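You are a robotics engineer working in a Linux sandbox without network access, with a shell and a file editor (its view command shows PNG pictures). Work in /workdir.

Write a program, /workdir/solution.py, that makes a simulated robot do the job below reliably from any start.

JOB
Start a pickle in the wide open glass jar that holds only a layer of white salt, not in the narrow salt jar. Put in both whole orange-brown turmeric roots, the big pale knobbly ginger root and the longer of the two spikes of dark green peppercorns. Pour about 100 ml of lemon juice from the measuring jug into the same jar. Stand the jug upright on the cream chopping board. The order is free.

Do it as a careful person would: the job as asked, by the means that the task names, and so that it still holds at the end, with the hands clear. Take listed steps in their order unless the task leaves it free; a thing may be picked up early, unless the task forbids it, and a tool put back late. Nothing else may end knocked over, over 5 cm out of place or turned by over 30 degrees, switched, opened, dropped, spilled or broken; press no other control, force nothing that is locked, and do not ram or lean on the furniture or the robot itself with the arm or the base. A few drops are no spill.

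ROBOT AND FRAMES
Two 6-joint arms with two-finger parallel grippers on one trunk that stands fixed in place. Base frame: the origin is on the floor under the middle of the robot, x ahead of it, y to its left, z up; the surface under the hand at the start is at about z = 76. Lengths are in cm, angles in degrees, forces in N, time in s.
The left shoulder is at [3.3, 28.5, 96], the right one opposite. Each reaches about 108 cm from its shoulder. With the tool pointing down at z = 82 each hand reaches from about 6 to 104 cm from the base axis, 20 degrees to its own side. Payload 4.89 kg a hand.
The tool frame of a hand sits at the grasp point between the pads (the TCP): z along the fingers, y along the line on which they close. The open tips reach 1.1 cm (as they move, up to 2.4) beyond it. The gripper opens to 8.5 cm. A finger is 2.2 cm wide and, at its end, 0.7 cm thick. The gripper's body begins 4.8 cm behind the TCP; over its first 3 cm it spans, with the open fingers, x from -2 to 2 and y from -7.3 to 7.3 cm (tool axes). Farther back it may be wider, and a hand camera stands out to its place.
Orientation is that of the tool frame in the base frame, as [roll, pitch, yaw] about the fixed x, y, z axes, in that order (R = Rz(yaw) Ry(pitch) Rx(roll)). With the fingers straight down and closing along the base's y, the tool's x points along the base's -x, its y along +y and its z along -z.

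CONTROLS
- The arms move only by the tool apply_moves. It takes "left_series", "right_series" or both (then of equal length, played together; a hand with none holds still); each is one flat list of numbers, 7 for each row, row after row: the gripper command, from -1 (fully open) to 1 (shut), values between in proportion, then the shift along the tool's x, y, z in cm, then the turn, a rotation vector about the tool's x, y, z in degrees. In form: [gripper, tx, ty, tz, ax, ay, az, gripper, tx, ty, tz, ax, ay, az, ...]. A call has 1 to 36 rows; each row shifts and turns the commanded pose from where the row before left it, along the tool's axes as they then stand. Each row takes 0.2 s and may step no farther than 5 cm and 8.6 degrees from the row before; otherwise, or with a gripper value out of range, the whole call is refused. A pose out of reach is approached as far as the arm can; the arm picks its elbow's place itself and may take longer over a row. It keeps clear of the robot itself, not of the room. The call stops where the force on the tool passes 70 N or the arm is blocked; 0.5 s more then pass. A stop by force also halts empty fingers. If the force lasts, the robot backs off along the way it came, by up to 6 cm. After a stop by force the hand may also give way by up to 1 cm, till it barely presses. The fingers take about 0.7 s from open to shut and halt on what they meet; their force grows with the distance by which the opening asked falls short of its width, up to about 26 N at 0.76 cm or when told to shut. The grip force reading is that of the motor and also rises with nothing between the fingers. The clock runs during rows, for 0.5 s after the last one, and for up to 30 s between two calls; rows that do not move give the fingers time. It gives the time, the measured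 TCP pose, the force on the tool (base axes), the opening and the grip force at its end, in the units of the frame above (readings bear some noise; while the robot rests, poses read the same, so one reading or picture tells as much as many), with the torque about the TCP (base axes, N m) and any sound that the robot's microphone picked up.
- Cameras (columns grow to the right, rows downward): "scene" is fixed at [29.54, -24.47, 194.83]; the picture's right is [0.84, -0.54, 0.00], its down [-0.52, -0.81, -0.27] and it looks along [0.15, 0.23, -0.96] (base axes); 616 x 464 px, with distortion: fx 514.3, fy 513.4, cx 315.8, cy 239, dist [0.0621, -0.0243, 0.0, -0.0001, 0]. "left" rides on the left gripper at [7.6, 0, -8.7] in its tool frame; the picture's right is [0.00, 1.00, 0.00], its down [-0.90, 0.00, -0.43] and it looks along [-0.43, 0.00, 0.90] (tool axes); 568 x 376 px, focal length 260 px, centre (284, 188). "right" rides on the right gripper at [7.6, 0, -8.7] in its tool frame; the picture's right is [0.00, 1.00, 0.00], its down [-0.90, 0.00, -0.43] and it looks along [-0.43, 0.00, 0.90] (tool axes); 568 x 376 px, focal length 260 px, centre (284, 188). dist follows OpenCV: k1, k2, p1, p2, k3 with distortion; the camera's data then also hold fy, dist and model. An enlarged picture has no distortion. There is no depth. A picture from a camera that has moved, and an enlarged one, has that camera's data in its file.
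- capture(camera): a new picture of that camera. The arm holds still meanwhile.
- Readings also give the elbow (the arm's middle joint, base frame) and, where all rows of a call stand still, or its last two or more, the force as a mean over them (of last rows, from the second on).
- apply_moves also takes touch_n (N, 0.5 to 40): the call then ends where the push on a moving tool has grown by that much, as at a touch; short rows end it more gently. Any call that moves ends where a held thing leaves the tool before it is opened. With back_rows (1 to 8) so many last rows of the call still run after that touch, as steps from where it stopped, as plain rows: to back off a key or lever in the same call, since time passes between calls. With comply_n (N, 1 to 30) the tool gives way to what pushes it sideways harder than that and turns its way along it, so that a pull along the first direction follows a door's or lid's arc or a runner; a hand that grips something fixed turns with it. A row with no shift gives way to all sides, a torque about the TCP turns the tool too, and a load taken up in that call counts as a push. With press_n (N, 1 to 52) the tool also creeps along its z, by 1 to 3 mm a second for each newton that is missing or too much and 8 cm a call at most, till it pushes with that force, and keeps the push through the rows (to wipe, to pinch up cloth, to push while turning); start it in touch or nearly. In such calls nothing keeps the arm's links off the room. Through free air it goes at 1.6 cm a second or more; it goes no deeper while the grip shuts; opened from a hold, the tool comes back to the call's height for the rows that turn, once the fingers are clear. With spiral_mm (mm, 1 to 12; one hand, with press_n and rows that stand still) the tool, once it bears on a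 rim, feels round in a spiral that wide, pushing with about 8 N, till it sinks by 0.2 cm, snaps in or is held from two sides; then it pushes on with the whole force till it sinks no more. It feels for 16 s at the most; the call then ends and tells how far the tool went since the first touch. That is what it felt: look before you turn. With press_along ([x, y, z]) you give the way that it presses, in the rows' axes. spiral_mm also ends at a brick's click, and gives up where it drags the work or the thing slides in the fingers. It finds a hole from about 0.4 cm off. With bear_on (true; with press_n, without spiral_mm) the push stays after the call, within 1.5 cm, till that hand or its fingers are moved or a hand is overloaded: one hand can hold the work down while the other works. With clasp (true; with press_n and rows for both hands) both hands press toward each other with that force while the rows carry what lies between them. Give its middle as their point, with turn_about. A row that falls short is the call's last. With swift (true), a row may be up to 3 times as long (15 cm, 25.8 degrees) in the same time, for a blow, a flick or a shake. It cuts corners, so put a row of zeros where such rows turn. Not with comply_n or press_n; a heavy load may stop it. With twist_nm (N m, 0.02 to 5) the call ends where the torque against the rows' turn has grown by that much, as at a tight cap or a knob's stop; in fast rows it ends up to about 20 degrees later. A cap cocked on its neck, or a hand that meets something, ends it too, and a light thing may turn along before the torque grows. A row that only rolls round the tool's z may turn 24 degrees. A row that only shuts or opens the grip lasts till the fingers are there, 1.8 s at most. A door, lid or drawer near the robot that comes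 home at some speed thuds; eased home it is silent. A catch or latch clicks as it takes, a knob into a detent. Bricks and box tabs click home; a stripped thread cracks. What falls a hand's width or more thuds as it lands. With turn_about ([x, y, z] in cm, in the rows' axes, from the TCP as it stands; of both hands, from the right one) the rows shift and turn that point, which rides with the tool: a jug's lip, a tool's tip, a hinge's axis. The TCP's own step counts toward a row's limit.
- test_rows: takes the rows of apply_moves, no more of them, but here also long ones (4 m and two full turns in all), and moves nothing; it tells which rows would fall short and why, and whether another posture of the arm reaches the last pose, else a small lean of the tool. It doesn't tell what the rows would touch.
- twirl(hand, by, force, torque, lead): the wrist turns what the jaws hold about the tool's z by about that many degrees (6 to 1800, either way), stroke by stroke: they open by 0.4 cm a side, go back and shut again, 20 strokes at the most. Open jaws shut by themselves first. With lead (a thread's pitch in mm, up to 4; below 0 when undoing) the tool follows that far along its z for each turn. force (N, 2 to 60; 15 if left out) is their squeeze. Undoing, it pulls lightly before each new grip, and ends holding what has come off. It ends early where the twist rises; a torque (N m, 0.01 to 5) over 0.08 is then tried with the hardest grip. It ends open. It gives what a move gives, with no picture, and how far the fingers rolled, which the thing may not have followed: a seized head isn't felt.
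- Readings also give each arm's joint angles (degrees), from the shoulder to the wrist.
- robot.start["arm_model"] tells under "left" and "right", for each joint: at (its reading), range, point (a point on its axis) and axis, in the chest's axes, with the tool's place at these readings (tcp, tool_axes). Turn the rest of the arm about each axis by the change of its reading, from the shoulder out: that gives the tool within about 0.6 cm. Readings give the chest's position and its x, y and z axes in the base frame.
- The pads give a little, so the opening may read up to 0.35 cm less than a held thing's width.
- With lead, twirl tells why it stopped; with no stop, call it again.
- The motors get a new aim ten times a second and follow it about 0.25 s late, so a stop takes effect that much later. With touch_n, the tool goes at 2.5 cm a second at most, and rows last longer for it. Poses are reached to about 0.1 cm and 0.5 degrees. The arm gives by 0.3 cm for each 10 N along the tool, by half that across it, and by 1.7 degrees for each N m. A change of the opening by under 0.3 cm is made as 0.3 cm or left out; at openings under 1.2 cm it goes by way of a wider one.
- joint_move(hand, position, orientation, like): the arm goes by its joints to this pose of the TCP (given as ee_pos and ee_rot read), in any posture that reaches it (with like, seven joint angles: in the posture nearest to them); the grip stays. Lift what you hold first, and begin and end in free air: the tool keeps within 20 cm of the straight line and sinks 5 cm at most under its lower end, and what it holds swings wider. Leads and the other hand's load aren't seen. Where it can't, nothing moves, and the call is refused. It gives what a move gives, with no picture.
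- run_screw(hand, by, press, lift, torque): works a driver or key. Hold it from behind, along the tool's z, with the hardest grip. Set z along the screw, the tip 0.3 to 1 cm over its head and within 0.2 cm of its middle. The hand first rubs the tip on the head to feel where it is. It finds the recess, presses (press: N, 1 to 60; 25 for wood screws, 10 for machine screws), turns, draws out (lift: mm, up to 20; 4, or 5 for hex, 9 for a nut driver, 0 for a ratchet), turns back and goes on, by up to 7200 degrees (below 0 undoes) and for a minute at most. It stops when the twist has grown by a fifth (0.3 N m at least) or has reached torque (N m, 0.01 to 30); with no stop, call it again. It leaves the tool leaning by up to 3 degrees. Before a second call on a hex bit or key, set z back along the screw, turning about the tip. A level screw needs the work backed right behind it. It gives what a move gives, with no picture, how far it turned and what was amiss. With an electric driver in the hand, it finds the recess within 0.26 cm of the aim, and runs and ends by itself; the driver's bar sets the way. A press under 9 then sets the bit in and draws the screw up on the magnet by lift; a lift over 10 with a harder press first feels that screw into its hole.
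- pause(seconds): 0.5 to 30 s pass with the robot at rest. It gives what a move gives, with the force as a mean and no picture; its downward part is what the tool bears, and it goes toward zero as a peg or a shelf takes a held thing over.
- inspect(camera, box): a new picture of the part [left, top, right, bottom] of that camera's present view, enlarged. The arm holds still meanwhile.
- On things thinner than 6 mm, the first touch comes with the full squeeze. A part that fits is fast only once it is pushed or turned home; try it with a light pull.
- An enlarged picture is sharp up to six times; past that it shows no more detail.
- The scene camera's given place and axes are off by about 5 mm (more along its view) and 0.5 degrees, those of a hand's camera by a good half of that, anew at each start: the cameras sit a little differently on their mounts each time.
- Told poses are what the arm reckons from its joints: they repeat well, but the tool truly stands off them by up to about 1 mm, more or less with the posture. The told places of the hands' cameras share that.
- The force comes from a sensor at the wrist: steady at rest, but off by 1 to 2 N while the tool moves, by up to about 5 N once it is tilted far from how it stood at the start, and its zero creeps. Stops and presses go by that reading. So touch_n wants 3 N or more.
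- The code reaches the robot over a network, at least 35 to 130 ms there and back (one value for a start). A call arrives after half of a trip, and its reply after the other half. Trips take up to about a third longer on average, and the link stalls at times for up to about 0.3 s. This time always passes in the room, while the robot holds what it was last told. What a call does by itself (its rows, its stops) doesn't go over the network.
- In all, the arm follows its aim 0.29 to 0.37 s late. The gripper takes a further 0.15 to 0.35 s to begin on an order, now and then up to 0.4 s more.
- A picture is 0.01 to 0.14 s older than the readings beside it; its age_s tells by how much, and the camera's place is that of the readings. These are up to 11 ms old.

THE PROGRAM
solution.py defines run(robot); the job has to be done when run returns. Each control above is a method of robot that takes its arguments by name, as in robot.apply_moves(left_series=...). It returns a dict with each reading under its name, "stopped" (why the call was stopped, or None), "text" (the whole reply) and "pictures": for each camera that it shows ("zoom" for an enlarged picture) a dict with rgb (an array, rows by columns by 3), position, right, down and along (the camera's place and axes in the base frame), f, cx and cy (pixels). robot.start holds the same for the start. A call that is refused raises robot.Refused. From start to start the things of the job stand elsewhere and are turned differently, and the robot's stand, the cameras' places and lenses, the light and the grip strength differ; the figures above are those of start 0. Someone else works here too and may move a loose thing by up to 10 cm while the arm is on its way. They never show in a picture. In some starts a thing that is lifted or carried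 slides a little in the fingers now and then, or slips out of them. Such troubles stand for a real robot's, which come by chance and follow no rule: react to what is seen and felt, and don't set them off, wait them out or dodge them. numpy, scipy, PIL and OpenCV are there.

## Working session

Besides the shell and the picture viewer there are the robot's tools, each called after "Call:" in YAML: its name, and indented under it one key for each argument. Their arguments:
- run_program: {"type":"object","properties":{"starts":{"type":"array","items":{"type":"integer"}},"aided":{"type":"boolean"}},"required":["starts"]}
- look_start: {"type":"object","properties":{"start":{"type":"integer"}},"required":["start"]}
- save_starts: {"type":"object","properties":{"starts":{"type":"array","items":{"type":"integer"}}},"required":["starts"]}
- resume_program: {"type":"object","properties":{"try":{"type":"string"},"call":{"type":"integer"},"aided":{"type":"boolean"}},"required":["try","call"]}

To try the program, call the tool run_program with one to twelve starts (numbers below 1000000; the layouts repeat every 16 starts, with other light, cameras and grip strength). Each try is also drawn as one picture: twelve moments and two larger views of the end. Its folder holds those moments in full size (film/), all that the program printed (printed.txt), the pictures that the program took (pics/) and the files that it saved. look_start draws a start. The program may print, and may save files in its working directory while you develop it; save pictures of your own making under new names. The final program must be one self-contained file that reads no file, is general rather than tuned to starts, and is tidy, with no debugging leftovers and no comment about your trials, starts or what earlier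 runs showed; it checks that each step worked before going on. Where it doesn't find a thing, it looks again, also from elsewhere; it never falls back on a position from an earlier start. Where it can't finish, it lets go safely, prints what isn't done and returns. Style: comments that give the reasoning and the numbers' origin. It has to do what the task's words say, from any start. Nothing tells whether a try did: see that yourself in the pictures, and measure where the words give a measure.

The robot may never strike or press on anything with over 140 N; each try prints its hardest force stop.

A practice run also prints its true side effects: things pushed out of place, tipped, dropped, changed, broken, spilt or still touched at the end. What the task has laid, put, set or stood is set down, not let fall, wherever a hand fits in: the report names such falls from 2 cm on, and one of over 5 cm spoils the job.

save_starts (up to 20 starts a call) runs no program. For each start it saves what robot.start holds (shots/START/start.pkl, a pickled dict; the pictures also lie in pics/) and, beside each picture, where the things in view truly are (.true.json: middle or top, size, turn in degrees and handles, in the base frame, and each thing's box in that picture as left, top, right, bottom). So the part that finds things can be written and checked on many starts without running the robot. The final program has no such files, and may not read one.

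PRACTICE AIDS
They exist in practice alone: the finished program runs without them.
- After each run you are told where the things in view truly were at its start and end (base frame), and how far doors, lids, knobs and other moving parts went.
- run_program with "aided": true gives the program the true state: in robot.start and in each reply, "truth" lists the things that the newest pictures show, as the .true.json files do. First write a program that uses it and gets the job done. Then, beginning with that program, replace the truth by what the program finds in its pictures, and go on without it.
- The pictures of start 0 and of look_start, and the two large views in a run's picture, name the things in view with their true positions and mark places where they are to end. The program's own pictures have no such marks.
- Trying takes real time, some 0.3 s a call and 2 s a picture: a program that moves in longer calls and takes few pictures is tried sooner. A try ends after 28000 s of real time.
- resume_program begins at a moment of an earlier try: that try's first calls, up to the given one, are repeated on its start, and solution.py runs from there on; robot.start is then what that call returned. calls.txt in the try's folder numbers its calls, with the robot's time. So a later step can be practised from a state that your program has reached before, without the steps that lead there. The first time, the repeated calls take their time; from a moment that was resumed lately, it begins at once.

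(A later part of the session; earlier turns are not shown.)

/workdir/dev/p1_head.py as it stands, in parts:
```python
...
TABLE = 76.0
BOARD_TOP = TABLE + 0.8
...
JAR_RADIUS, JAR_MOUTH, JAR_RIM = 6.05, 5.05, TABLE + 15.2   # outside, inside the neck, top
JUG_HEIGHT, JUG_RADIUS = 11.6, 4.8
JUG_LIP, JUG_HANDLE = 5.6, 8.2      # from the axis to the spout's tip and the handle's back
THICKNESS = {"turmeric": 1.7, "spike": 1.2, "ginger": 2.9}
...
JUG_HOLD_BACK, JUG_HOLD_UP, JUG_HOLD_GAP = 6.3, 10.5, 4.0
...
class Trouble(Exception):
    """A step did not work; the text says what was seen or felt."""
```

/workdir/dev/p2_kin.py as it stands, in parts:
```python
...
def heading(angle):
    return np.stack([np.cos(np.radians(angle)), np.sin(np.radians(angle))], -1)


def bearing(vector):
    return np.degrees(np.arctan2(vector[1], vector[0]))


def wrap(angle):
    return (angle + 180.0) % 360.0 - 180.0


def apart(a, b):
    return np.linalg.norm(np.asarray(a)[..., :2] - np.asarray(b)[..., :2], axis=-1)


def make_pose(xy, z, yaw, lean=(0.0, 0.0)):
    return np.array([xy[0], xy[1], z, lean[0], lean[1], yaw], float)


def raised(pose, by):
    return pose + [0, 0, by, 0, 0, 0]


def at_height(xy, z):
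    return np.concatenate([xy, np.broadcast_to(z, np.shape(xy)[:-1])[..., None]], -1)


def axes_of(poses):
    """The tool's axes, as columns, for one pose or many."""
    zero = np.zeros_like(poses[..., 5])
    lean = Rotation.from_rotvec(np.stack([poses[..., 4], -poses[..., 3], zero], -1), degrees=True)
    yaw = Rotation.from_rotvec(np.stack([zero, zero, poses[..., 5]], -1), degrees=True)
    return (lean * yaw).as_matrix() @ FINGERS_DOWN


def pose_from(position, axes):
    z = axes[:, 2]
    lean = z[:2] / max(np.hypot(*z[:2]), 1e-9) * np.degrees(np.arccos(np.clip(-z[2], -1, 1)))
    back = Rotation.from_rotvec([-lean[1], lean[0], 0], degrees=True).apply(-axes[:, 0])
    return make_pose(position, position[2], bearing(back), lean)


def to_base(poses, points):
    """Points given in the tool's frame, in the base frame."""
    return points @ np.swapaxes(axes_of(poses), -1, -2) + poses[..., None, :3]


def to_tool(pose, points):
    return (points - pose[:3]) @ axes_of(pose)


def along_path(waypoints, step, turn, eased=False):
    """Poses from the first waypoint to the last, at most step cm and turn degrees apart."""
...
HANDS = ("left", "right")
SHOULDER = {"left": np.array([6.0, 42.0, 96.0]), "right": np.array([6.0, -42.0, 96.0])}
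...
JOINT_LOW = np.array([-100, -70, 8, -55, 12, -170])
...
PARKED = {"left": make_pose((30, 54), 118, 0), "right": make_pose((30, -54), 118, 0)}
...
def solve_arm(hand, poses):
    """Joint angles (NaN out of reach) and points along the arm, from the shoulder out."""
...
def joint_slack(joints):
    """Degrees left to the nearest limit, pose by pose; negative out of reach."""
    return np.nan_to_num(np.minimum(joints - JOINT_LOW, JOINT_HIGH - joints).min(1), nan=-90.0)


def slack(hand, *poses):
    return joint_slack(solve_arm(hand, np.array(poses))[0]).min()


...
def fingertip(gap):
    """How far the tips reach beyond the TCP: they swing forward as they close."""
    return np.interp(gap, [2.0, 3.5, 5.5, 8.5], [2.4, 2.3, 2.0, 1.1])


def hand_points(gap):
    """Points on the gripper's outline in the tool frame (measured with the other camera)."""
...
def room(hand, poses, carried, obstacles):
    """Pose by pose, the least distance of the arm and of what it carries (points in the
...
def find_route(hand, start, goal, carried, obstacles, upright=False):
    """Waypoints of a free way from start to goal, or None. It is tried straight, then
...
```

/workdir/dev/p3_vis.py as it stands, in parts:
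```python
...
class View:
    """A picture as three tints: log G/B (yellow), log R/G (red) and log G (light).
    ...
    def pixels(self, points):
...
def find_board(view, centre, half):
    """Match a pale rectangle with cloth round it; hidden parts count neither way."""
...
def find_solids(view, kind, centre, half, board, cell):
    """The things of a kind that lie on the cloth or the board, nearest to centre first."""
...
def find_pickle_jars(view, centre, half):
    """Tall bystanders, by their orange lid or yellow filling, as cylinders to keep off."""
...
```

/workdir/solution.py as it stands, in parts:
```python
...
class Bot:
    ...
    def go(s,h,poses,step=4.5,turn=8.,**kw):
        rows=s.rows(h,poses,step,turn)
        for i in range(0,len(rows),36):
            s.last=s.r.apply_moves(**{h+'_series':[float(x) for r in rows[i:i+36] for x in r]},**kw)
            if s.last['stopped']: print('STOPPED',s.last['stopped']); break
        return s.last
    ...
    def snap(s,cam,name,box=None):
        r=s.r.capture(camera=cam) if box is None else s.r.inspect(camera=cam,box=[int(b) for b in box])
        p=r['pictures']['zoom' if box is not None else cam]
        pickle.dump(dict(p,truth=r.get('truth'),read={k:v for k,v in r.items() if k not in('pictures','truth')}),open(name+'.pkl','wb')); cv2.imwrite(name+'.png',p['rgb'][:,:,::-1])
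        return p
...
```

```bash
cd /workdir; cat > dev/p5_plan.py <<'E'

# ---------------------------------------------------------------------------- planning


def look_pose(hand, point, yaw, distance):
    """The tool pointing at a point from a distance: the camera then has it over the fingers."""
    outward = heading(bearing(point - SHOULDER[hand]))
    tries = make_pose(point, point[2], yaw) + np.arange(0, 55, 5)[:, None] * [0, 0, 0, *outward, 0]
    tries[:, :3] -= distance * axes_of(tries)[:, :, 2]
    return tries[np.argmax(np.nan_to_num(solve_arm(hand, tries)[0][:, 2]) > JOINT_LOW[2] + 12)]


def pinches(solid):
    """Ways to pinch a lying thing from above, as (cost, place, yaw, width), the best first.

    A pinch is good where the pads meet the thing opposite each other and its width changes
    little just beside them. Long things are taken by an end, so that they can hang.
    """
    pad, beside, found = 22, 4, []          # in strips of 1 mm
    for yaw in range(-180, 180, 10):
        frame = heading(np.array([yaw, yaw + 90]))
        ahead, across = ((solid.points - solid.centre) @ frame.T).T
        strip = np.round((ahead - ahead.min()) * 10).astype(int) + beside
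        sides = np.full((2, strip.max() + beside + 1), -99.0)
        np.maximum.at(sides[0], strip, across)
        np.maximum.at(sides[1], strip, -across)
        for first in range(beside, sides.shape[1] - pad - beside + 1, 2):
            under, near = sides[:, first:first + pad], sides[:, first - beside:first + pad + beside]
            left, right = under.max(1)
            width, middle = left + right, ahead.min() + (first - beside + pad / 2) / 10
            a, b = (np.flatnonzero(side > side.max() - 0.12) for side in under)
            skew = max(a[0] - b[-1], b[0] - a[-1], 0) / 10 / width
            cost = 3 * skew + 2 * (near.max(1).sum() - width) + 0.15 * width
            if solid.kind == "turmeric":
                cost += 0.5 * np.hypot(middle, (left - right) / 2)
            else:
                # What sticks out behind the pads could catch on them as the thing is let go.
                tail = (first - beside) / 10 - (1.0 if solid.kind == "spike" else 0.0)
                cost += 0.6 * abs(tail) + 0.7 * max(np.ptp(across) - 2.0, 0)
            if width < 6:
                found.append((cost, solid.centre + [middle, (left - right) / 2] @ frame, yaw, width))
    return sorted(found, key=lambda pinch: pinch[0])


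@dataclass
class Load:
    """What a hand holds: its points in the tool frame and the width between the pads."""
    points: np.ndarray
    width: float

    def with_hand(self, opened=0.0):
        return np.concatenate([hand_points(self.width + opened), self.points])


LET_GO = 1.6    # opening added to drop a thing; more would keep the knuckles out of the jar


def lowerings(load):
    """Ways to lower a load into the jar, as (cost, lean, TCP from the rim's middle at yaw 0).

    The ginger and the spike are as long as the mouth is wide, so the hand leans back till
    they hang. Only the fingers fit in; they go as deep as 0.8 cm of room to the glass allows.
    """
    shifts = np.array(list(product(np.arange(-6, 2.1, 0.4), np.arange(-3, 3.1, 0.4))))
    found = []
    for lean in (0, 15, 30, 45, 60, 70):
        pose = make_pose((0, 0), 0, 0, (-lean, 0))
        thing, hand = to_base(pose, load.points), to_base(pose, hand_points(load.width + LET_GO))
        play = JAR_MOUTH - apart(thing, -shifts[:, None]).max(1)
        radius = apart(hand, -shifts[:, None])
        over_glass = (radius > JAR_MOUTH - 0.8) & (radius < JAR_RADIUS + 1.0)
        height = np.where(over_glass, 0.8 - hand[:, 2], -np.inf).max(1)
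        height = np.maximum(height, TABLE + 5 - JAR_RIM - thing[:, 2].min())   # over the rest
        cost = 3 * np.maximum(1.9 - play, 0) + 0.3 * (height + thing[:, 2].min()) + 0.005 * lean
        best = np.argmin(cost)
        if play[best] > 0.5:
            found.append((cost[best], lean, np.append(shifts[best], height[best])))
    return sorted(found, key=lambda way: way[0])


def lowering_poses(load, jar, lean, offset, yaw):
    """The pose with the load 3 cm over the rim, and the one at which it is let go."""
    place = jar + offset[:2] @ heading(np.array([yaw, yaw + 90]))
    low = make_pose(place, JAR_RIM + offset[2], yaw, -lean * heading(yaw))
    return raised(low, JAR_RIM + 3 - to_base(low, load.with_hand())[:, 2].min()), low


def plan_lowering(hand, load, jar, obstacles):
    """The best (cost, lean, offset, yaw) that the arm reaches with room to spare, or None."""
    found = []
    for (cost, lean, offset), yaw in product(lowerings(load), range(-180, 180, 15)):
        poses = np.array([look_pose(hand, at_height(jar, JAR_RIM), yaw, 13),
                          *lowering_poses(load, jar, lean, offset, yaw)])
        spare = slack(hand, *poses)
        if spare > 2 and room(hand, poses, load.with_hand(), obstacles).min() > 2.5:
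            found.append((cost + 0.06 * max(20 - spare, 0), lean, offset, yaw))
    return min(found, key=lambda way: way[0], default=None)


@dataclass
class Pick:
    hand: str
    hover: np.ndarray
    grasp: np.ndarray
    opening: float
    load: Load


def plan_picks(solid, poses_now, obstacles):
    """Picks that are within reach and free, the best first. Staying near where a hand is
    counts a little, so that a second look does not upset the choice without need."""
    outline = cv2.convexHull(solid.points.astype(np.float32))[:, 0]
    body = np.concatenate([at_height(outline, solid.floor + share * THICKNESS[solid.kind])
                           for share in (0.2, 0.8)])
    found = []
    for (cost, place, yaw, width), hand, lean in product(pinches(solid)[:80], HANDS, (0, 20)):
        opening = min(max(width + 3.0, 4.5), 8.5)
        grasp = make_pose(place, 0, yaw, lean * heading(yaw))
        grasp[:3] -= (fingertip(width) - 0.6) * at_height(axes_of(grasp)[:2, 2], 0.0)
        grasp[2] = solid.floor + 0.25 - to_base(grasp, hand_points(min(width, 3.0)))[:, 2].min()
        hover = look_pose(hand, grasp[:3], yaw, 9.0)
        spare = slack(hand, hover, grasp)
        if spare < 1:
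            continue
        free = room(hand, np.linspace(hover, grasp, 4), hand_points(opening), obstacles).min()
        now = poses_now[hand]
        cost += (0.03 * max(15 - spare, 0) + 0.4 * max(3.5 - free, 0) + 0.02 * lean
                 + min(0.05 * apart(now, hover) + 0.01 * abs(wrap(now[5] - yaw)), 0.5))
        if free > 0.8:
            found.append((cost, Pick(hand, hover, grasp, opening, Load(to_tool(grasp, body), width))))
    return [pick for _, pick in sorted(found, key=lambda entry: entry[0])]


def jug_pose(centre, foot, spout, side):
    """The hand holding the upright jug; side (1 or -1) picks which side its camera is on."""
    return make_pose(centre - JUG_HOLD_BACK * heading(spout), foot + JUG_HOLD_UP, spout + 90 * side)


def jug_load(side):
    rings = [at_height(radius * heading(np.arange(0, 360, 30)), z)
             for radius, z in ((4.2, 0), (4.4, 4), (4.6, 8), (JUG_RADIUS, JUG_HEIGHT))]
    points = np.concatenate([*rings, [[JUG_LIP, 0, JUG_HEIGHT], [-JUG_HANDLE, 0, 2]]])
    return Load(to_tool(jug_pose(np.zeros(2), 0, 0, side), points), JUG_HOLD_GAP)


def pour_pose(jar, spout, side, tilt):
    """The jug tilted toward the jar. From 35 degrees on its lip is over the jar's middle,
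    since a thin stream curls 2 cm back and a full one leaps as far ahead. The heights keep
    the jug's belly 1.3 cm over the rim."""
    back = np.interp(tilt, [0, 15, 35], [12, 8, 0])
    above = np.interp(tilt, [0, 15, 35, 45, 55, 65, 80], [5, 6.5, 6.6, 4.8, 3.5, 2.6, 2.2])
    pose = make_pose(jar - back * heading(spout), JAR_RIM + above, spout + 90 * side,
                     -tilt * heading(spout))
    lip = to_tool(jug_pose(np.zeros(2), 0, 0, side), np.array([JUG_LIP, 0, JUG_HEIGHT]))
    pose[:3] -= axes_of(pose) @ lip
    return pose


def plan_pour(hand, side, jar, last_tilt, obstacles):
    """Headings of the spout from which the whole pour is in reach, as (cost, heading)."""
    found = []
    for spout in range(-180, 180, 10):
        poses = np.array([pour_pose(jar, spout, side, t) for t in np.linspace(0, last_tilt, 9)])
        joints = solve_arm(hand, poses)[0]
        spare = joint_slack(joints).min()
        if spare > 2 and np.abs(np.diff(joints, axis=0)).max() < 60:
            free = room(hand, poses, jug_load(side).with_hand(), obstacles).min()
            if free > 2.5:
                found.append((max(25 - spare, 0) + 3 * max(6 - free, 0), spout))
    return sorted(found)


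def plan_stands(hand, side, board, obstacles):
    """Poses that stand the jug on the board's centre line, as (cost, pose), the best first.
    The board's far end has a slot and a red spike on it, so the jug keeps to the middle."""
    outward = heading(board.yaw) * np.sign(heading(board.yaw) @ board.centre)
    found = []
    for shift, spout in product((-1.5, -3, -4.5, -6), range(-180, 180, 15)):
        pose = jug_pose(board.centre + shift * outward, BOARD_TOP, spout, side)
        poses = np.array([pose, raised(pose, 7)])
        spare = slack(hand, *poses)
        if spare > 1 and room(hand, poses, jug_load(side).with_hand(2.5), obstacles).min() > 2:
            found.append((max(20 - spare, 0) - 2 * shift, pose))
    return sorted(found, key=lambda stand: stand[0])

E
cat > dev/p6_arms.py <<'E'

# ------------------------------------------------------------------------------ moving


class Arms:
    """Sends rows, and keeps the commanded pose and opening of each hand."""

    def __init__(self, robot):
        self.robot = robot
        self.reading = robot.start
        self.pose = {hand: self.measured(hand) for hand in HANDS}
        self.opening = dict.fromkeys(HANDS, 8.5)

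    def measured(self, hand):
        axes = Rotation.from_euler("xyz", self.reading[f"{hand}_ee_rot"], degrees=True)
        return pose_from(self.reading[f"{hand}_ee_pos"], axes.as_matrix())

    def gap(self, hand):
        return self.reading[f"{hand}_finger_gap"]

    def play(self, hand, poses, **options):
        """One row from each pose to the next. False if the hand stopped or fell short."""
        axes = axes_of(poses)
        back = np.swapaxes(axes[:-1], 1, 2)
        rows = np.column_stack([
            np.full(len(back), 1 - 2 * self.opening[hand] / 8.5),
            np.einsum("nij,nj->ni", back, np.diff(poses[:, :3], axis=0)),
            Rotation.from_matrix(back @ axes[1:]).as_rotvec(degrees=True)])
        for first in range(0, len(rows), 36):
            series = {f"{hand}_series": rows[first:first + 36].ravel().tolist()}
            self.reading = self.robot.apply_moves(**series, **options)
            aim, there = poses[min(first + 36, len(rows))], self.measured(hand)
            missed = (np.linalg.norm(aim[:3] - there[:3]) > 0.8 or apart(aim[3:], there[3:]) > 3
                      or abs(wrap(aim[5] - there[5])) > 3)
            if self.reading["stopped"] or missed:
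                self.pose[hand] = there
                return False
        self.pose[hand] = poses[-1].copy()
        return True

    def follow(self, hand, route, gently=False):
        """Along waypoints that begin at the hand. Gently, for the juice, is half as fast,
        in legs that each start and end softly within one call."""
        if not gently:
            return self.play(hand, along_path(route, 4.5, 8.0))
        poses = along_path(route, 2.4, 6.0)
        legs = int(np.ceil((len(poses) - 1) / 29))
        cuts = np.linspace(0, len(poses) - 1, legs + 1).round().astype(int)
        return all(self.play(hand, along_path(poses[a:b + 1], 2.4, 6.0, eased=True))
                   for a, b in zip(cuts, cuts[1:]))

    def line(self, hand, goal, step=3.0, touch=None):
        """Straight to a pose near by; with touch (N), only until the hand meets something."""
        start = self.pose[hand]
        goal = np.append(goal[:5], start[5] + wrap(goal[5] - start[5]))
        options = {"touch_n": touch} if touch else {}
        return self.play(hand, along_path([start, goal], step, 7.0), **options)

    def set_fingers(self, hand, opening):
        """Opening 0 grips with the full force. The second row lets the fingers settle."""
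        self.opening[hand] = float(np.clip(opening, 0, 8.5))
        self.play(hand, np.array([self.pose[hand]] * 3))

    def hidden(self, hand, load):
        """Convex pieces that cover the gripper and its load in the hand's own camera."""
        half = self.gap(hand) / 2
        tip = fingertip(2 * half)
        pad = list(product((-1.5, 1.5), (half - 0.3, half + 1.8), (tip + 0.4, tip - 4.2)))
        links = [(x, y, z) for x in (-2.3, 2.3) for y, z in (
            (half - 0.3, tip - 3.8), (half + 3.5, tip - 4.3), (7.6, tip - 9.3), (0.3, -7))]
        pieces = [np.array(piece) * [1, side, 1] for piece in (pad, links) for side in (-1, 1)]
        pieces.append(np.array(list(product((-2.3, 2.3), (-4, 4), (-4.5, -7)))))
        if load is not None:
            pieces.append(np.concatenate([load.points + 0.6 * d for d in (*np.eye(3), *-np.eye(3))]))
        return [to_base(self.measured(hand), piece) for piece in pieces]

    def look(self, camera, load=None, around=None):
        """A view from a camera; with around (points), enlarged so that they just fill it."""
        hidden = self.hidden(camera, load) if camera in HANDS else ()
        if around is None:
            return View(self.robot.capture(camera=camera)["pictures"][camera], hidden)
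        picture = self.robot.start["pictures"][camera]
        size = np.array(picture["rgb"].shape[1::-1])
        if camera in HANDS:     # the camera has moved with the tool since the start
            first = Arms(self.robot).pose[camera]
            around = to_base(first, to_tool(self.measured(camera), around))
        corners = View(picture).pixels(around)
        span = size * np.clip((np.ptp(corners, axis=0) / size).max(), 1 / 6, 1)
        corner = np.clip((corners.min(0) + corners.max(0) - span) / 2, 0, size - span)
        box = [int(v) for v in (*corner, *(corner + span))]
        return View(self.robot.inspect(camera=camera, box=box)["pictures"]["zoom"], hidden)

E
cat > dev/p7_job.py <<'E'

# ----------------------------------------------------------------------------- the job

WORK_CENTRE, WORK_HALF = np.array([62.0, -10.0]), 45.0      # what the two hands reach


def cylinder_points(centre, radius, foot, top):
    ring = centre + radius * heading(np.arange(0, 360, 30))
    return np.concatenate([at_height(ring, foot), at_height(ring, top)])


class Job:
    def __init__(self, robot):
        self.arms = Arms(robot)
        self.hand = None            # the one that is not parked
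        self.load = None
        self.board = self.jar = self.jug = None
        self.bystanders = []

    def obstacles(self, jar=True, jug=True):
        found = list(self.bystanders)
        if jar and self.jar is not None:
            found.append((*self.jar, JAR_RADIUS, JAR_RIM))
        if jug and self.jug is not None:
            top = TABLE + JUG_HEIGHT
            found.append((*self.jug.centre, JUG_LIP, top))
            found.append((*(self.jug.centre - 6.5 * heading(self.jug.spout)), 2.0, top))
        return found

    def travel(self, hand, goal, obstacles=None, upright=False):
        if self.hand not in (hand, None):
            self.park()
        self.hand = hand
        carried = self.load.with_hand() if self.load else hand_points(8.5)
        route = find_route(hand, self.arms.pose[hand], goal, carried,
                           self.obstacles() if obstacles is None else obstacles, upright)
        if route is None:
            raise Trouble("no free way for the arm")
        if not self.arms.follow(hand, route, gently=upright):
            raise Trouble(f"the {hand} hand stopped on its way: {self.arms.reading['stopped']}")

    def park(self):
        if self.hand:
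            self.travel(self.hand, PARKED[self.hand])
        self.hand = None

    def hover_over(self, point, distance, hands=HANDS):
        """Bring an empty hand over a point: the one at work if it reaches well."""
        options = []
        for hand, yaw in product(hands, range(-180, 180, 20)):
            pose = look_pose(hand, point, yaw, distance)
            cost = (np.hypot(*pose[3:5]) + 0.05 * abs(wrap(yaw - self.arms.pose[hand][5]))
                    + 12 * (hand != self.hand) + 0.1 * apart(point, SHOULDER[hand]))
            if slack(hand, pose) > 3 and room(hand, pose[None], hand_points(8.5),
                                              self.obstacles()).min() > 2:
                options.append((cost, hand, pose))
        if not options:
            raise Trouble("a place to be looked at is out of reach")
        _, hand, pose = min(options, key=lambda option: option[0])
        self.arms.opening[hand] = 8.5
        self.travel(hand, pose)

    def look_for_jar(self):
        view = self.arms.look(self.hand, self.load, cylinder_points(self.jar, 9, TABLE, JAR_RIM))
        self.jar = find_jar(view, self.jar)

    def look_for_jug(self):
        view = self.arms.look(self.hand, None,
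                              cylinder_points(self.jug.centre, 9, TABLE, TABLE + JUG_HEIGHT))
        self.jug = find_jug(view, self.jug.centre)

    def survey(self):
        for hand in HANDS:
            self.hand = hand
            self.park()
        view = self.arms.look("scene")
        self.board = find_board(view, WORK_CENTRE, WORK_HALF)
        self.bystanders = find_pickle_jars(view, WORK_CENTRE, WORK_HALF)
        self.jar, self.jug = find_jar(view, None), find_jug(view, None)
        self.hints = {kind: TRUE(kind) for kind in THICKNESS}

    def take(self, kind, place):
        self.hover_over(at_height(place, TABLE), 20)
        for _ in range(4):
            view = self.arms.look(self.hand)
            self.board = find_board(view, self.board.centre, 10) or self.board
            found = find_solids(view, kind, place, 14, self.board, 0.08)
            if not found:
                raise Trouble(f"the {kind} is not in sight")
            place = found[0].centre
            picks = plan_picks(found[0], self.arms.pose, self.obstacles())
            pick = next((p for p in picks[:30]
                         if plan_lowering(p.hand, p.load, self.jar, self.obstacles(jar=False))), None)
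            if pick is None:
                raise Trouble(f"no hand can take the {kind} to the jar")
            now = self.arms.pose[pick.hand]
            if np.linalg.norm(now[:3] - pick.hover[:3]) < 2.5 and abs(wrap(now[5] - pick.hover[5])) < 25:
                break
            self.arms.opening[pick.hand] = 8.5
            self.travel(pick.hand, pick.hover)
        hand = pick.hand
        DBG(self,'pick',kind,pick.hand,pick.grasp,pick.load.width)
        self.arms.opening[hand] = pick.opening
        self.arms.line(hand, pick.hover)
        self.arms.line(hand, pick.grasp + 0.4 * (pick.hover - pick.grasp) * [1, 1, 1, 0, 0, 0])
        if not self.arms.line(hand, pick.grasp, 0.5, touch=5):
            raise Trouble("touch")
        self.arms.set_fingers(hand, 0)
        DBG(self,'gripped',self.arms.gap(hand))
        self.load = pick.load
        self.load.width = self.arms.gap(hand)
        self.arms.line(hand, pick.hover)
        self.arms.look(hand, self.load)
        DBG(self,'lifted',self.arms.gap(hand))

    def lower_into_jar(self, kind):
        hand, load = self.hand, self.load
        _, lean, offset, yaw = plan_lowering(hand, load, self.jar, self.obstacles(jar=False))
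        self.travel(hand, look_pose(hand, at_height(self.jar, JAR_RIM), yaw, 13))
        self.look_for_jar()
        over, low = lowering_poses(load, self.jar, lean, offset, yaw)
        DBG(self,'lower',lean,offset,yaw)
        self.travel(hand, over)
        ok = self.arms.line(hand, low, 0.5, touch=4)
        self.arms.look(hand, load)
        DBG(self,'low',ok,self.arms.gap(hand),TRUE(kind,True))
        self.arms.set_fingers(hand, load.width + LET_GO)
        self.load = None
        self.arms.line(hand, over)
        self.hover_over(at_height(self.jar, JAR_RIM), 13, [hand])
        self.look_for_jar()
        DBG(self,'after',TRUE(kind,True))

    def jug_steps(self):
        self.hover_over(at_height(self.jug.centre, TABLE + JUG_HEIGHT), 14)
        self.look_for_jug()
        options = []
        for hand, side in product(HANDS, (1, -1)):
            grasp = jug_pose(self.jug.centre, TABLE, self.jug.spout, side)
            poses = np.array([grasp, raised(grasp, 10)])
            spare = slack(hand, *poses)
            free = room(hand, poses, hand_points(6.5), self.obstacles(jug=False)).min()
            pours = plan_pour(hand, side, self.jar, 75, self.obstacles(False, False))
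            stands = plan_stands(hand, side, self.board, self.obstacles(jug=False))
            DBG(self,'jugplan',hand,side,spare,free,pours[:1],[s[0] for s in stands[:1]])
            if spare > 1 and free > 1 and pours and stands:
                options.append((max(20 - spare, 0) + 5 * max(4 - free, 0) + pours[0][0] + stands[0][0],
                                hand, side, pours[0][1], stands[0][1]))
        _, hand, side, spout, stand = min(options, key=lambda o: o[0])
        grasp = jug_pose(self.jug.centre, TABLE, self.jug.spout, side)
        self.arms.opening[hand] = 6.5
        self.travel(hand, raised(grasp, 10))
        self.look_for_jug()
        self.arms.line(hand, raised(grasp, 5))
        self.look_for_jug()
        grasp = jug_pose(self.jug.centre, TABLE, self.jug.spout, side)
        self.arms.line(hand, raised(grasp, 5))
        self.arms.line(hand, grasp, 0.5, touch=5)
        self.arms.set_fingers(hand, 0)
        DBG(self,'jug held',self.arms.gap(hand))
        self.load = jug_load(side)
        self.jug = None
        self.arms.follow(hand, [self.arms.pose[hand], raised(self.arms.pose[hand], 8)], gently=True)
        self.travel(hand, pour_pose(self.jar, spout, side, 0), upright=True)
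        POUR(self, hand, side, spout)
        self.travel(hand, raised(stand, 7), upright=True)
        self.arms.look(hand, self.load)
        self.arms.line(hand, raised(stand, 1.2), 1.2)
        ok = self.arms.line(hand, raised(stand, -0.5), 0.12, touch=5)
        DBG(self,'set',ok,self.arms.measured(hand)[2]-stand[2],self.arms.reading[hand+'_force'])
        self.arms.set_fingers(hand, 6.5)
        self.load = None
        self.arms.line(hand, raised(stand, 7))
        self.arms.look(hand)
        self.park()


def run(robot):
    job = Job(robot)
    job.survey()
    for kind in ("turmeric", "spike", "ginger"):
        for place in job.hints[kind]:
            try:
                job.take(kind, place)
                job.lower_into_jar(kind)
            except Trouble as trouble:
                print("TROUBLE", kind, trouble)
                job.load = None
    job.jug_steps()
E
cat > dev/p4_glass.py <<'E'

@dataclass
class Jug:
    centre: np.ndarray
    spout: float
    millilitres: float = 0

def find_jar(view, near):
    return np.array([t for t in LAST['truth'] if t['name']=='wide jar'][0]['centre'][:2])
def find_jug(view, near):
    t=[t for t in LAST['truth'] if t['name']=='measuring jug'][0]
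    return Jug(np.array(t['centre'][:2])-1.36*heading(t['yaw']), t['yaw']+180.)
E
cat > dev/shim.py <<'E'

# ---------------- development shim
import pickle, sys, os
np.set_printoptions(precision=2, suppress=True, linewidth=200)
LAST={'truth':[], 'n':0}; RES=[]
NAMES={'turmeric':'turmeric root','spike':'green pepper spike','ginger':'ginger root','jug':'measuring jug','jar':'wide jar'}
def TRUE(kind, full=False):
    T=[t for t in LAST['truth'] if t['name']==NAMES[kind] and t['size'][0]+t['size'][1]>7]
    return [(t['centre'],t['yaw'],t['tilt']) for t in T] if full else [np.array(t['centre'][:2]) for t in T]
def DBG(job,*a): print(f"[{job.arms.reading['time_s']:.0f}]",*[round(float(x),2) if isinstance(x,(float,np.floating)) else x for x in a])
_look=Arms.look
def look(self,camera,load=None,around=None):
    v=_look(self,camera,load,around); LAST['n']+=1
    f=sys._getframe(1); who=f.f_code.co_name+'-'+f.f_back.f_code.co_name
    pickle.dump(dict(pic=v.camera,hidden=self.hidden(camera,load) if camera in HANDS else (),truth=LAST['truth'],camera=camera,pose=self.measured(camera) if camera in HANDS else None,loaded=load is not None,time=self.reading['time_s']),open(f"v{LAST['n']:03d}_{who}.pkl",'wb'))
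    return v
Arms.look=look
_play=Arms.play
def play(self,hand,poses,**o):
    ok=_play(self,hand,poses,**o); m=self.measured(hand); d=m-poses[-1]; d[5]=wrap(d[5])
    if ok: RES.append(d)
    else: print('  !! play',self.reading['time_s'],sys._getframe(2).f_code.co_name,(self.reading['stopped'] or '')[:110],d,self.reading[hand+'_force'],[l[:150] for l in self.reading['text'].split('\n') if 'reach' in l])
    h=[l for l in self.reading['text'].split('\n') if l.startswith('heard')]
    if h: print('  ',self.reading['time_s'],h)
    return ok
Arms.play=play
class Spy:
    def __init__(s,r): s.r=r; s.start=r.start; s.Refused=r.Refused; LAST['truth']=r.start.get('truth',[])
    def __getattr__(s,n):
        def f(**k):
            r=getattr(s.r,n)(**k)
            if 'truth' in r: LAST['truth']=r['truth']
            return r
        return f
_run=run
def run(robot):
    try: _run(Spy(robot))
    finally:
        if RES: print('residual mean',np.mean(RES,0),'sd',np.std(RES,0),'max',np.abs(RES).max(0),'last',np.mean(RES[-8:],0))
E
cat > dev/pourtest.py <<'E'

def side_photo(job,hand,tag):
    pass
def POUR(job,hand,side,spout):
    A=job.arms; jar=job.jar
    def own():
        P=to_base(A.measured(hand),job.load.points); A.look(hand,None,P[:24]); A.look(hand); 
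    own(); job.look_for_jar()
    pp=lambda t: pour_pose(jar,spout,side,t)
    A.follow(hand,[pp(t) for t in (0,15,35,40)],gently=True)
    A.look(hand)
    tilts=[*np.linspace(40,61,13),*[61]*12,57,50,43,37]
    A.play(hand,np.array([pp(t) for t in tilts])); DBG(job,'poured',TRUE('jug',True))
    A.follow(hand,[pp(t) for t in (37,35,15,0)],gently=True)
    own(); DBG(job,'back',TRUE('jug',True))
E
cat > dev/mk.sh <<'E'
cd /workdir; cat dev/p1_head.py dev/p2_kin.py dev/p3_vis.py dev/p4_glass.py dev/p5_plan.py dev/p6_arms.py dev/p7_job.py "$@" > solution.py; python3 -m py_compile solution.py
E
sh dev/mk.sh dev/shim.py dev/pourtest.py
```

```text
(no output)
```

Call:
run_program:
  starts: [0]
  aided: true

```text
start 0: the program crashed; ended at 166 s after 96 calls; force stops 0; side effects: none; picture: runs/009_start0/film.png
truly, at the start (base frame, cm): turmeric root middle [25.2, -8.9, 76.8], turned 32.0 degrees; wide jar middle [61.4, 14.3, 83.6], turned 82.0 degrees; turmeric root middle [59.3, -24.4, 76.8], turned -99.0 degrees; ginger root middle [50.5, -33.6, 77.4], turned 96.0 degrees; green pepper spike middle [76.7, -8.7, 77.4], turned -60.0 degrees; measuring jug middle [39.8, -5.8, 81.8], turned -101.0 degrees; chopping board top [79.8, -12.8, 76.8], turned 88.0 degrees; orange lid middle [68.0, -44.0, 88.9], turned 90.0 degrees; small pickle jar middle [68.0, -44.0, 82.9], turned 90.0 degrees; big pickle jar middle [75.0, -58.0, 86.2], turned 90.0 degrees
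truly, at the end (base frame, cm): wide jar middle [61.4, 14.3, 83.6], turned 82.0 degrees; turmeric root middle [65.4, 13.9, 77.9], turned 30.0 degrees; ginger root middle [59.8, 14.8, 79.9], turned -50.0 degrees; green pepper spike middle [75.9, -9.1, 77.4], turned -53.0 degrees; measuring jug middle [78.8, -10.1, 83.3], turned 99.0 degrees
truly, parts that move: lighter button slides from 0 (shut) to 4 (open) mm: -0 at the start, -0 to -0 on the way, -0 at the end
.6
[26] lifted 2.6
[30] lower 0 [-0.4  -0.2  -1.31] -150
[34] low True 2.56 [([62.6, 14.7, 88.1], -13.0, 1), ([59.3, -24.4, 76.8], -99.0, 7)]
   36.1 ['heard: thud']
[39] after [([59.1, 10.9, 78.7], 25.0, 112), ([59.3, -24.4, 76.8], -99.0, 7)]
[44] pick turmeric left [  59.72  -24.67   78.58   -0.     -0.   -180.  ] 3.04
[51] gripped 3.13
[52] lifted 3.13
[56] lower 0 [ 0.    0.2  -1.38] -150
[62] low True 3.13 [([59.1, 10.9, 78.6], 26.0, 113), ([61.0, 14.2, 88.0], -72.0, 6)]
   63.2 ['heard: thud']
[66] after [([59.2, 10.9, 78.6], 28.0, 114), ([65.0, 13.8, 77.9], 26.0, 3)]
TROUBLE spike the spike is not in sight
[83] pick ginger left [ 50.31 -37.78  78.58   0.     0.    90.  ] 4.56
[90] gripped 4.6
[92] lifted 4.6
[99] lower 70 [-0.8  -0.2   2.45] -150
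[107] low True 4.51 [([61.7, 14.9, 89.2], -130.0, 75)]
[113] after [([59.6, 14.8, 80.4], -54.0, 112)]
[115] jugplan left 1 24.56 8.24 [(0, -180)] [3.0]
[115] jugplan left -1 55.21 8.24 [(0, -180)] [3.0]
[115] jugplan right 1 27.49 8.24 [(np.float64(10.847959644333809), -40)] [3.0]
[115] jugplan right -1 27.86 8.24 [] [3.0]
[124] jug held 3.97
[147] poured [([70.6, 14.2, 97.0], 0.0, 37)]
[150] back [([80.5, 14.2, 90.4], 0.0, 0)]
  !! play 159.0 jug_steps stopped in row 7 (left hand): the force on the tool changed by as much as was asked; the commanded pose now li [ 0.18 -0.05  1.84  0.2  -0.7   0.2 ] [1.1, -0.7, -0.7] []
[159] set False 1.34 [1.1, -0.7, -0.7]
  !! play 166.1 travel  [ 0.22 -0.26  0.89  0.2   0.5  -0.4 ] [0.5, -0.6, 0.1] []
residual mean [ 0.   -0.06 -0.    0.04  0.1  -0.07] sd [0.05 0.04 0.08 0.12 0.21 0.13] max [0.14 0.12 0.43 0.3  0.8  0.3 ] last [ 0.   -0.07  0.04  0.05  0.15 -0.06]
Traceback (most recent call last):
  File "solution.py", line 941, in run
    try: _run(Spy(robot))
         ~~~~^^^^^^^^^^^^
  File "solution.py", line 904, in run
    job.jug_steps()
    ~~~~~~~~~~~~~^^
  File "solution.py", line 890, in jug_steps
    self.park()
    ~~~~~~~~~^^
  File "solution.py", line 759, in park
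    self.travel(self.hand, PARKED[self.hand])
    ~~~~~~~~~~~^^^^^^^^^^^^^^^^^^^^^^^^^^^^^^
  File "solution.py", line 755, in travel
    raise Trouble(f"the {hand} hand stopped on its way: {self.arms.reading['stopped']}")
<run_path>.Trouble: the left hand stopped on its way: None
```

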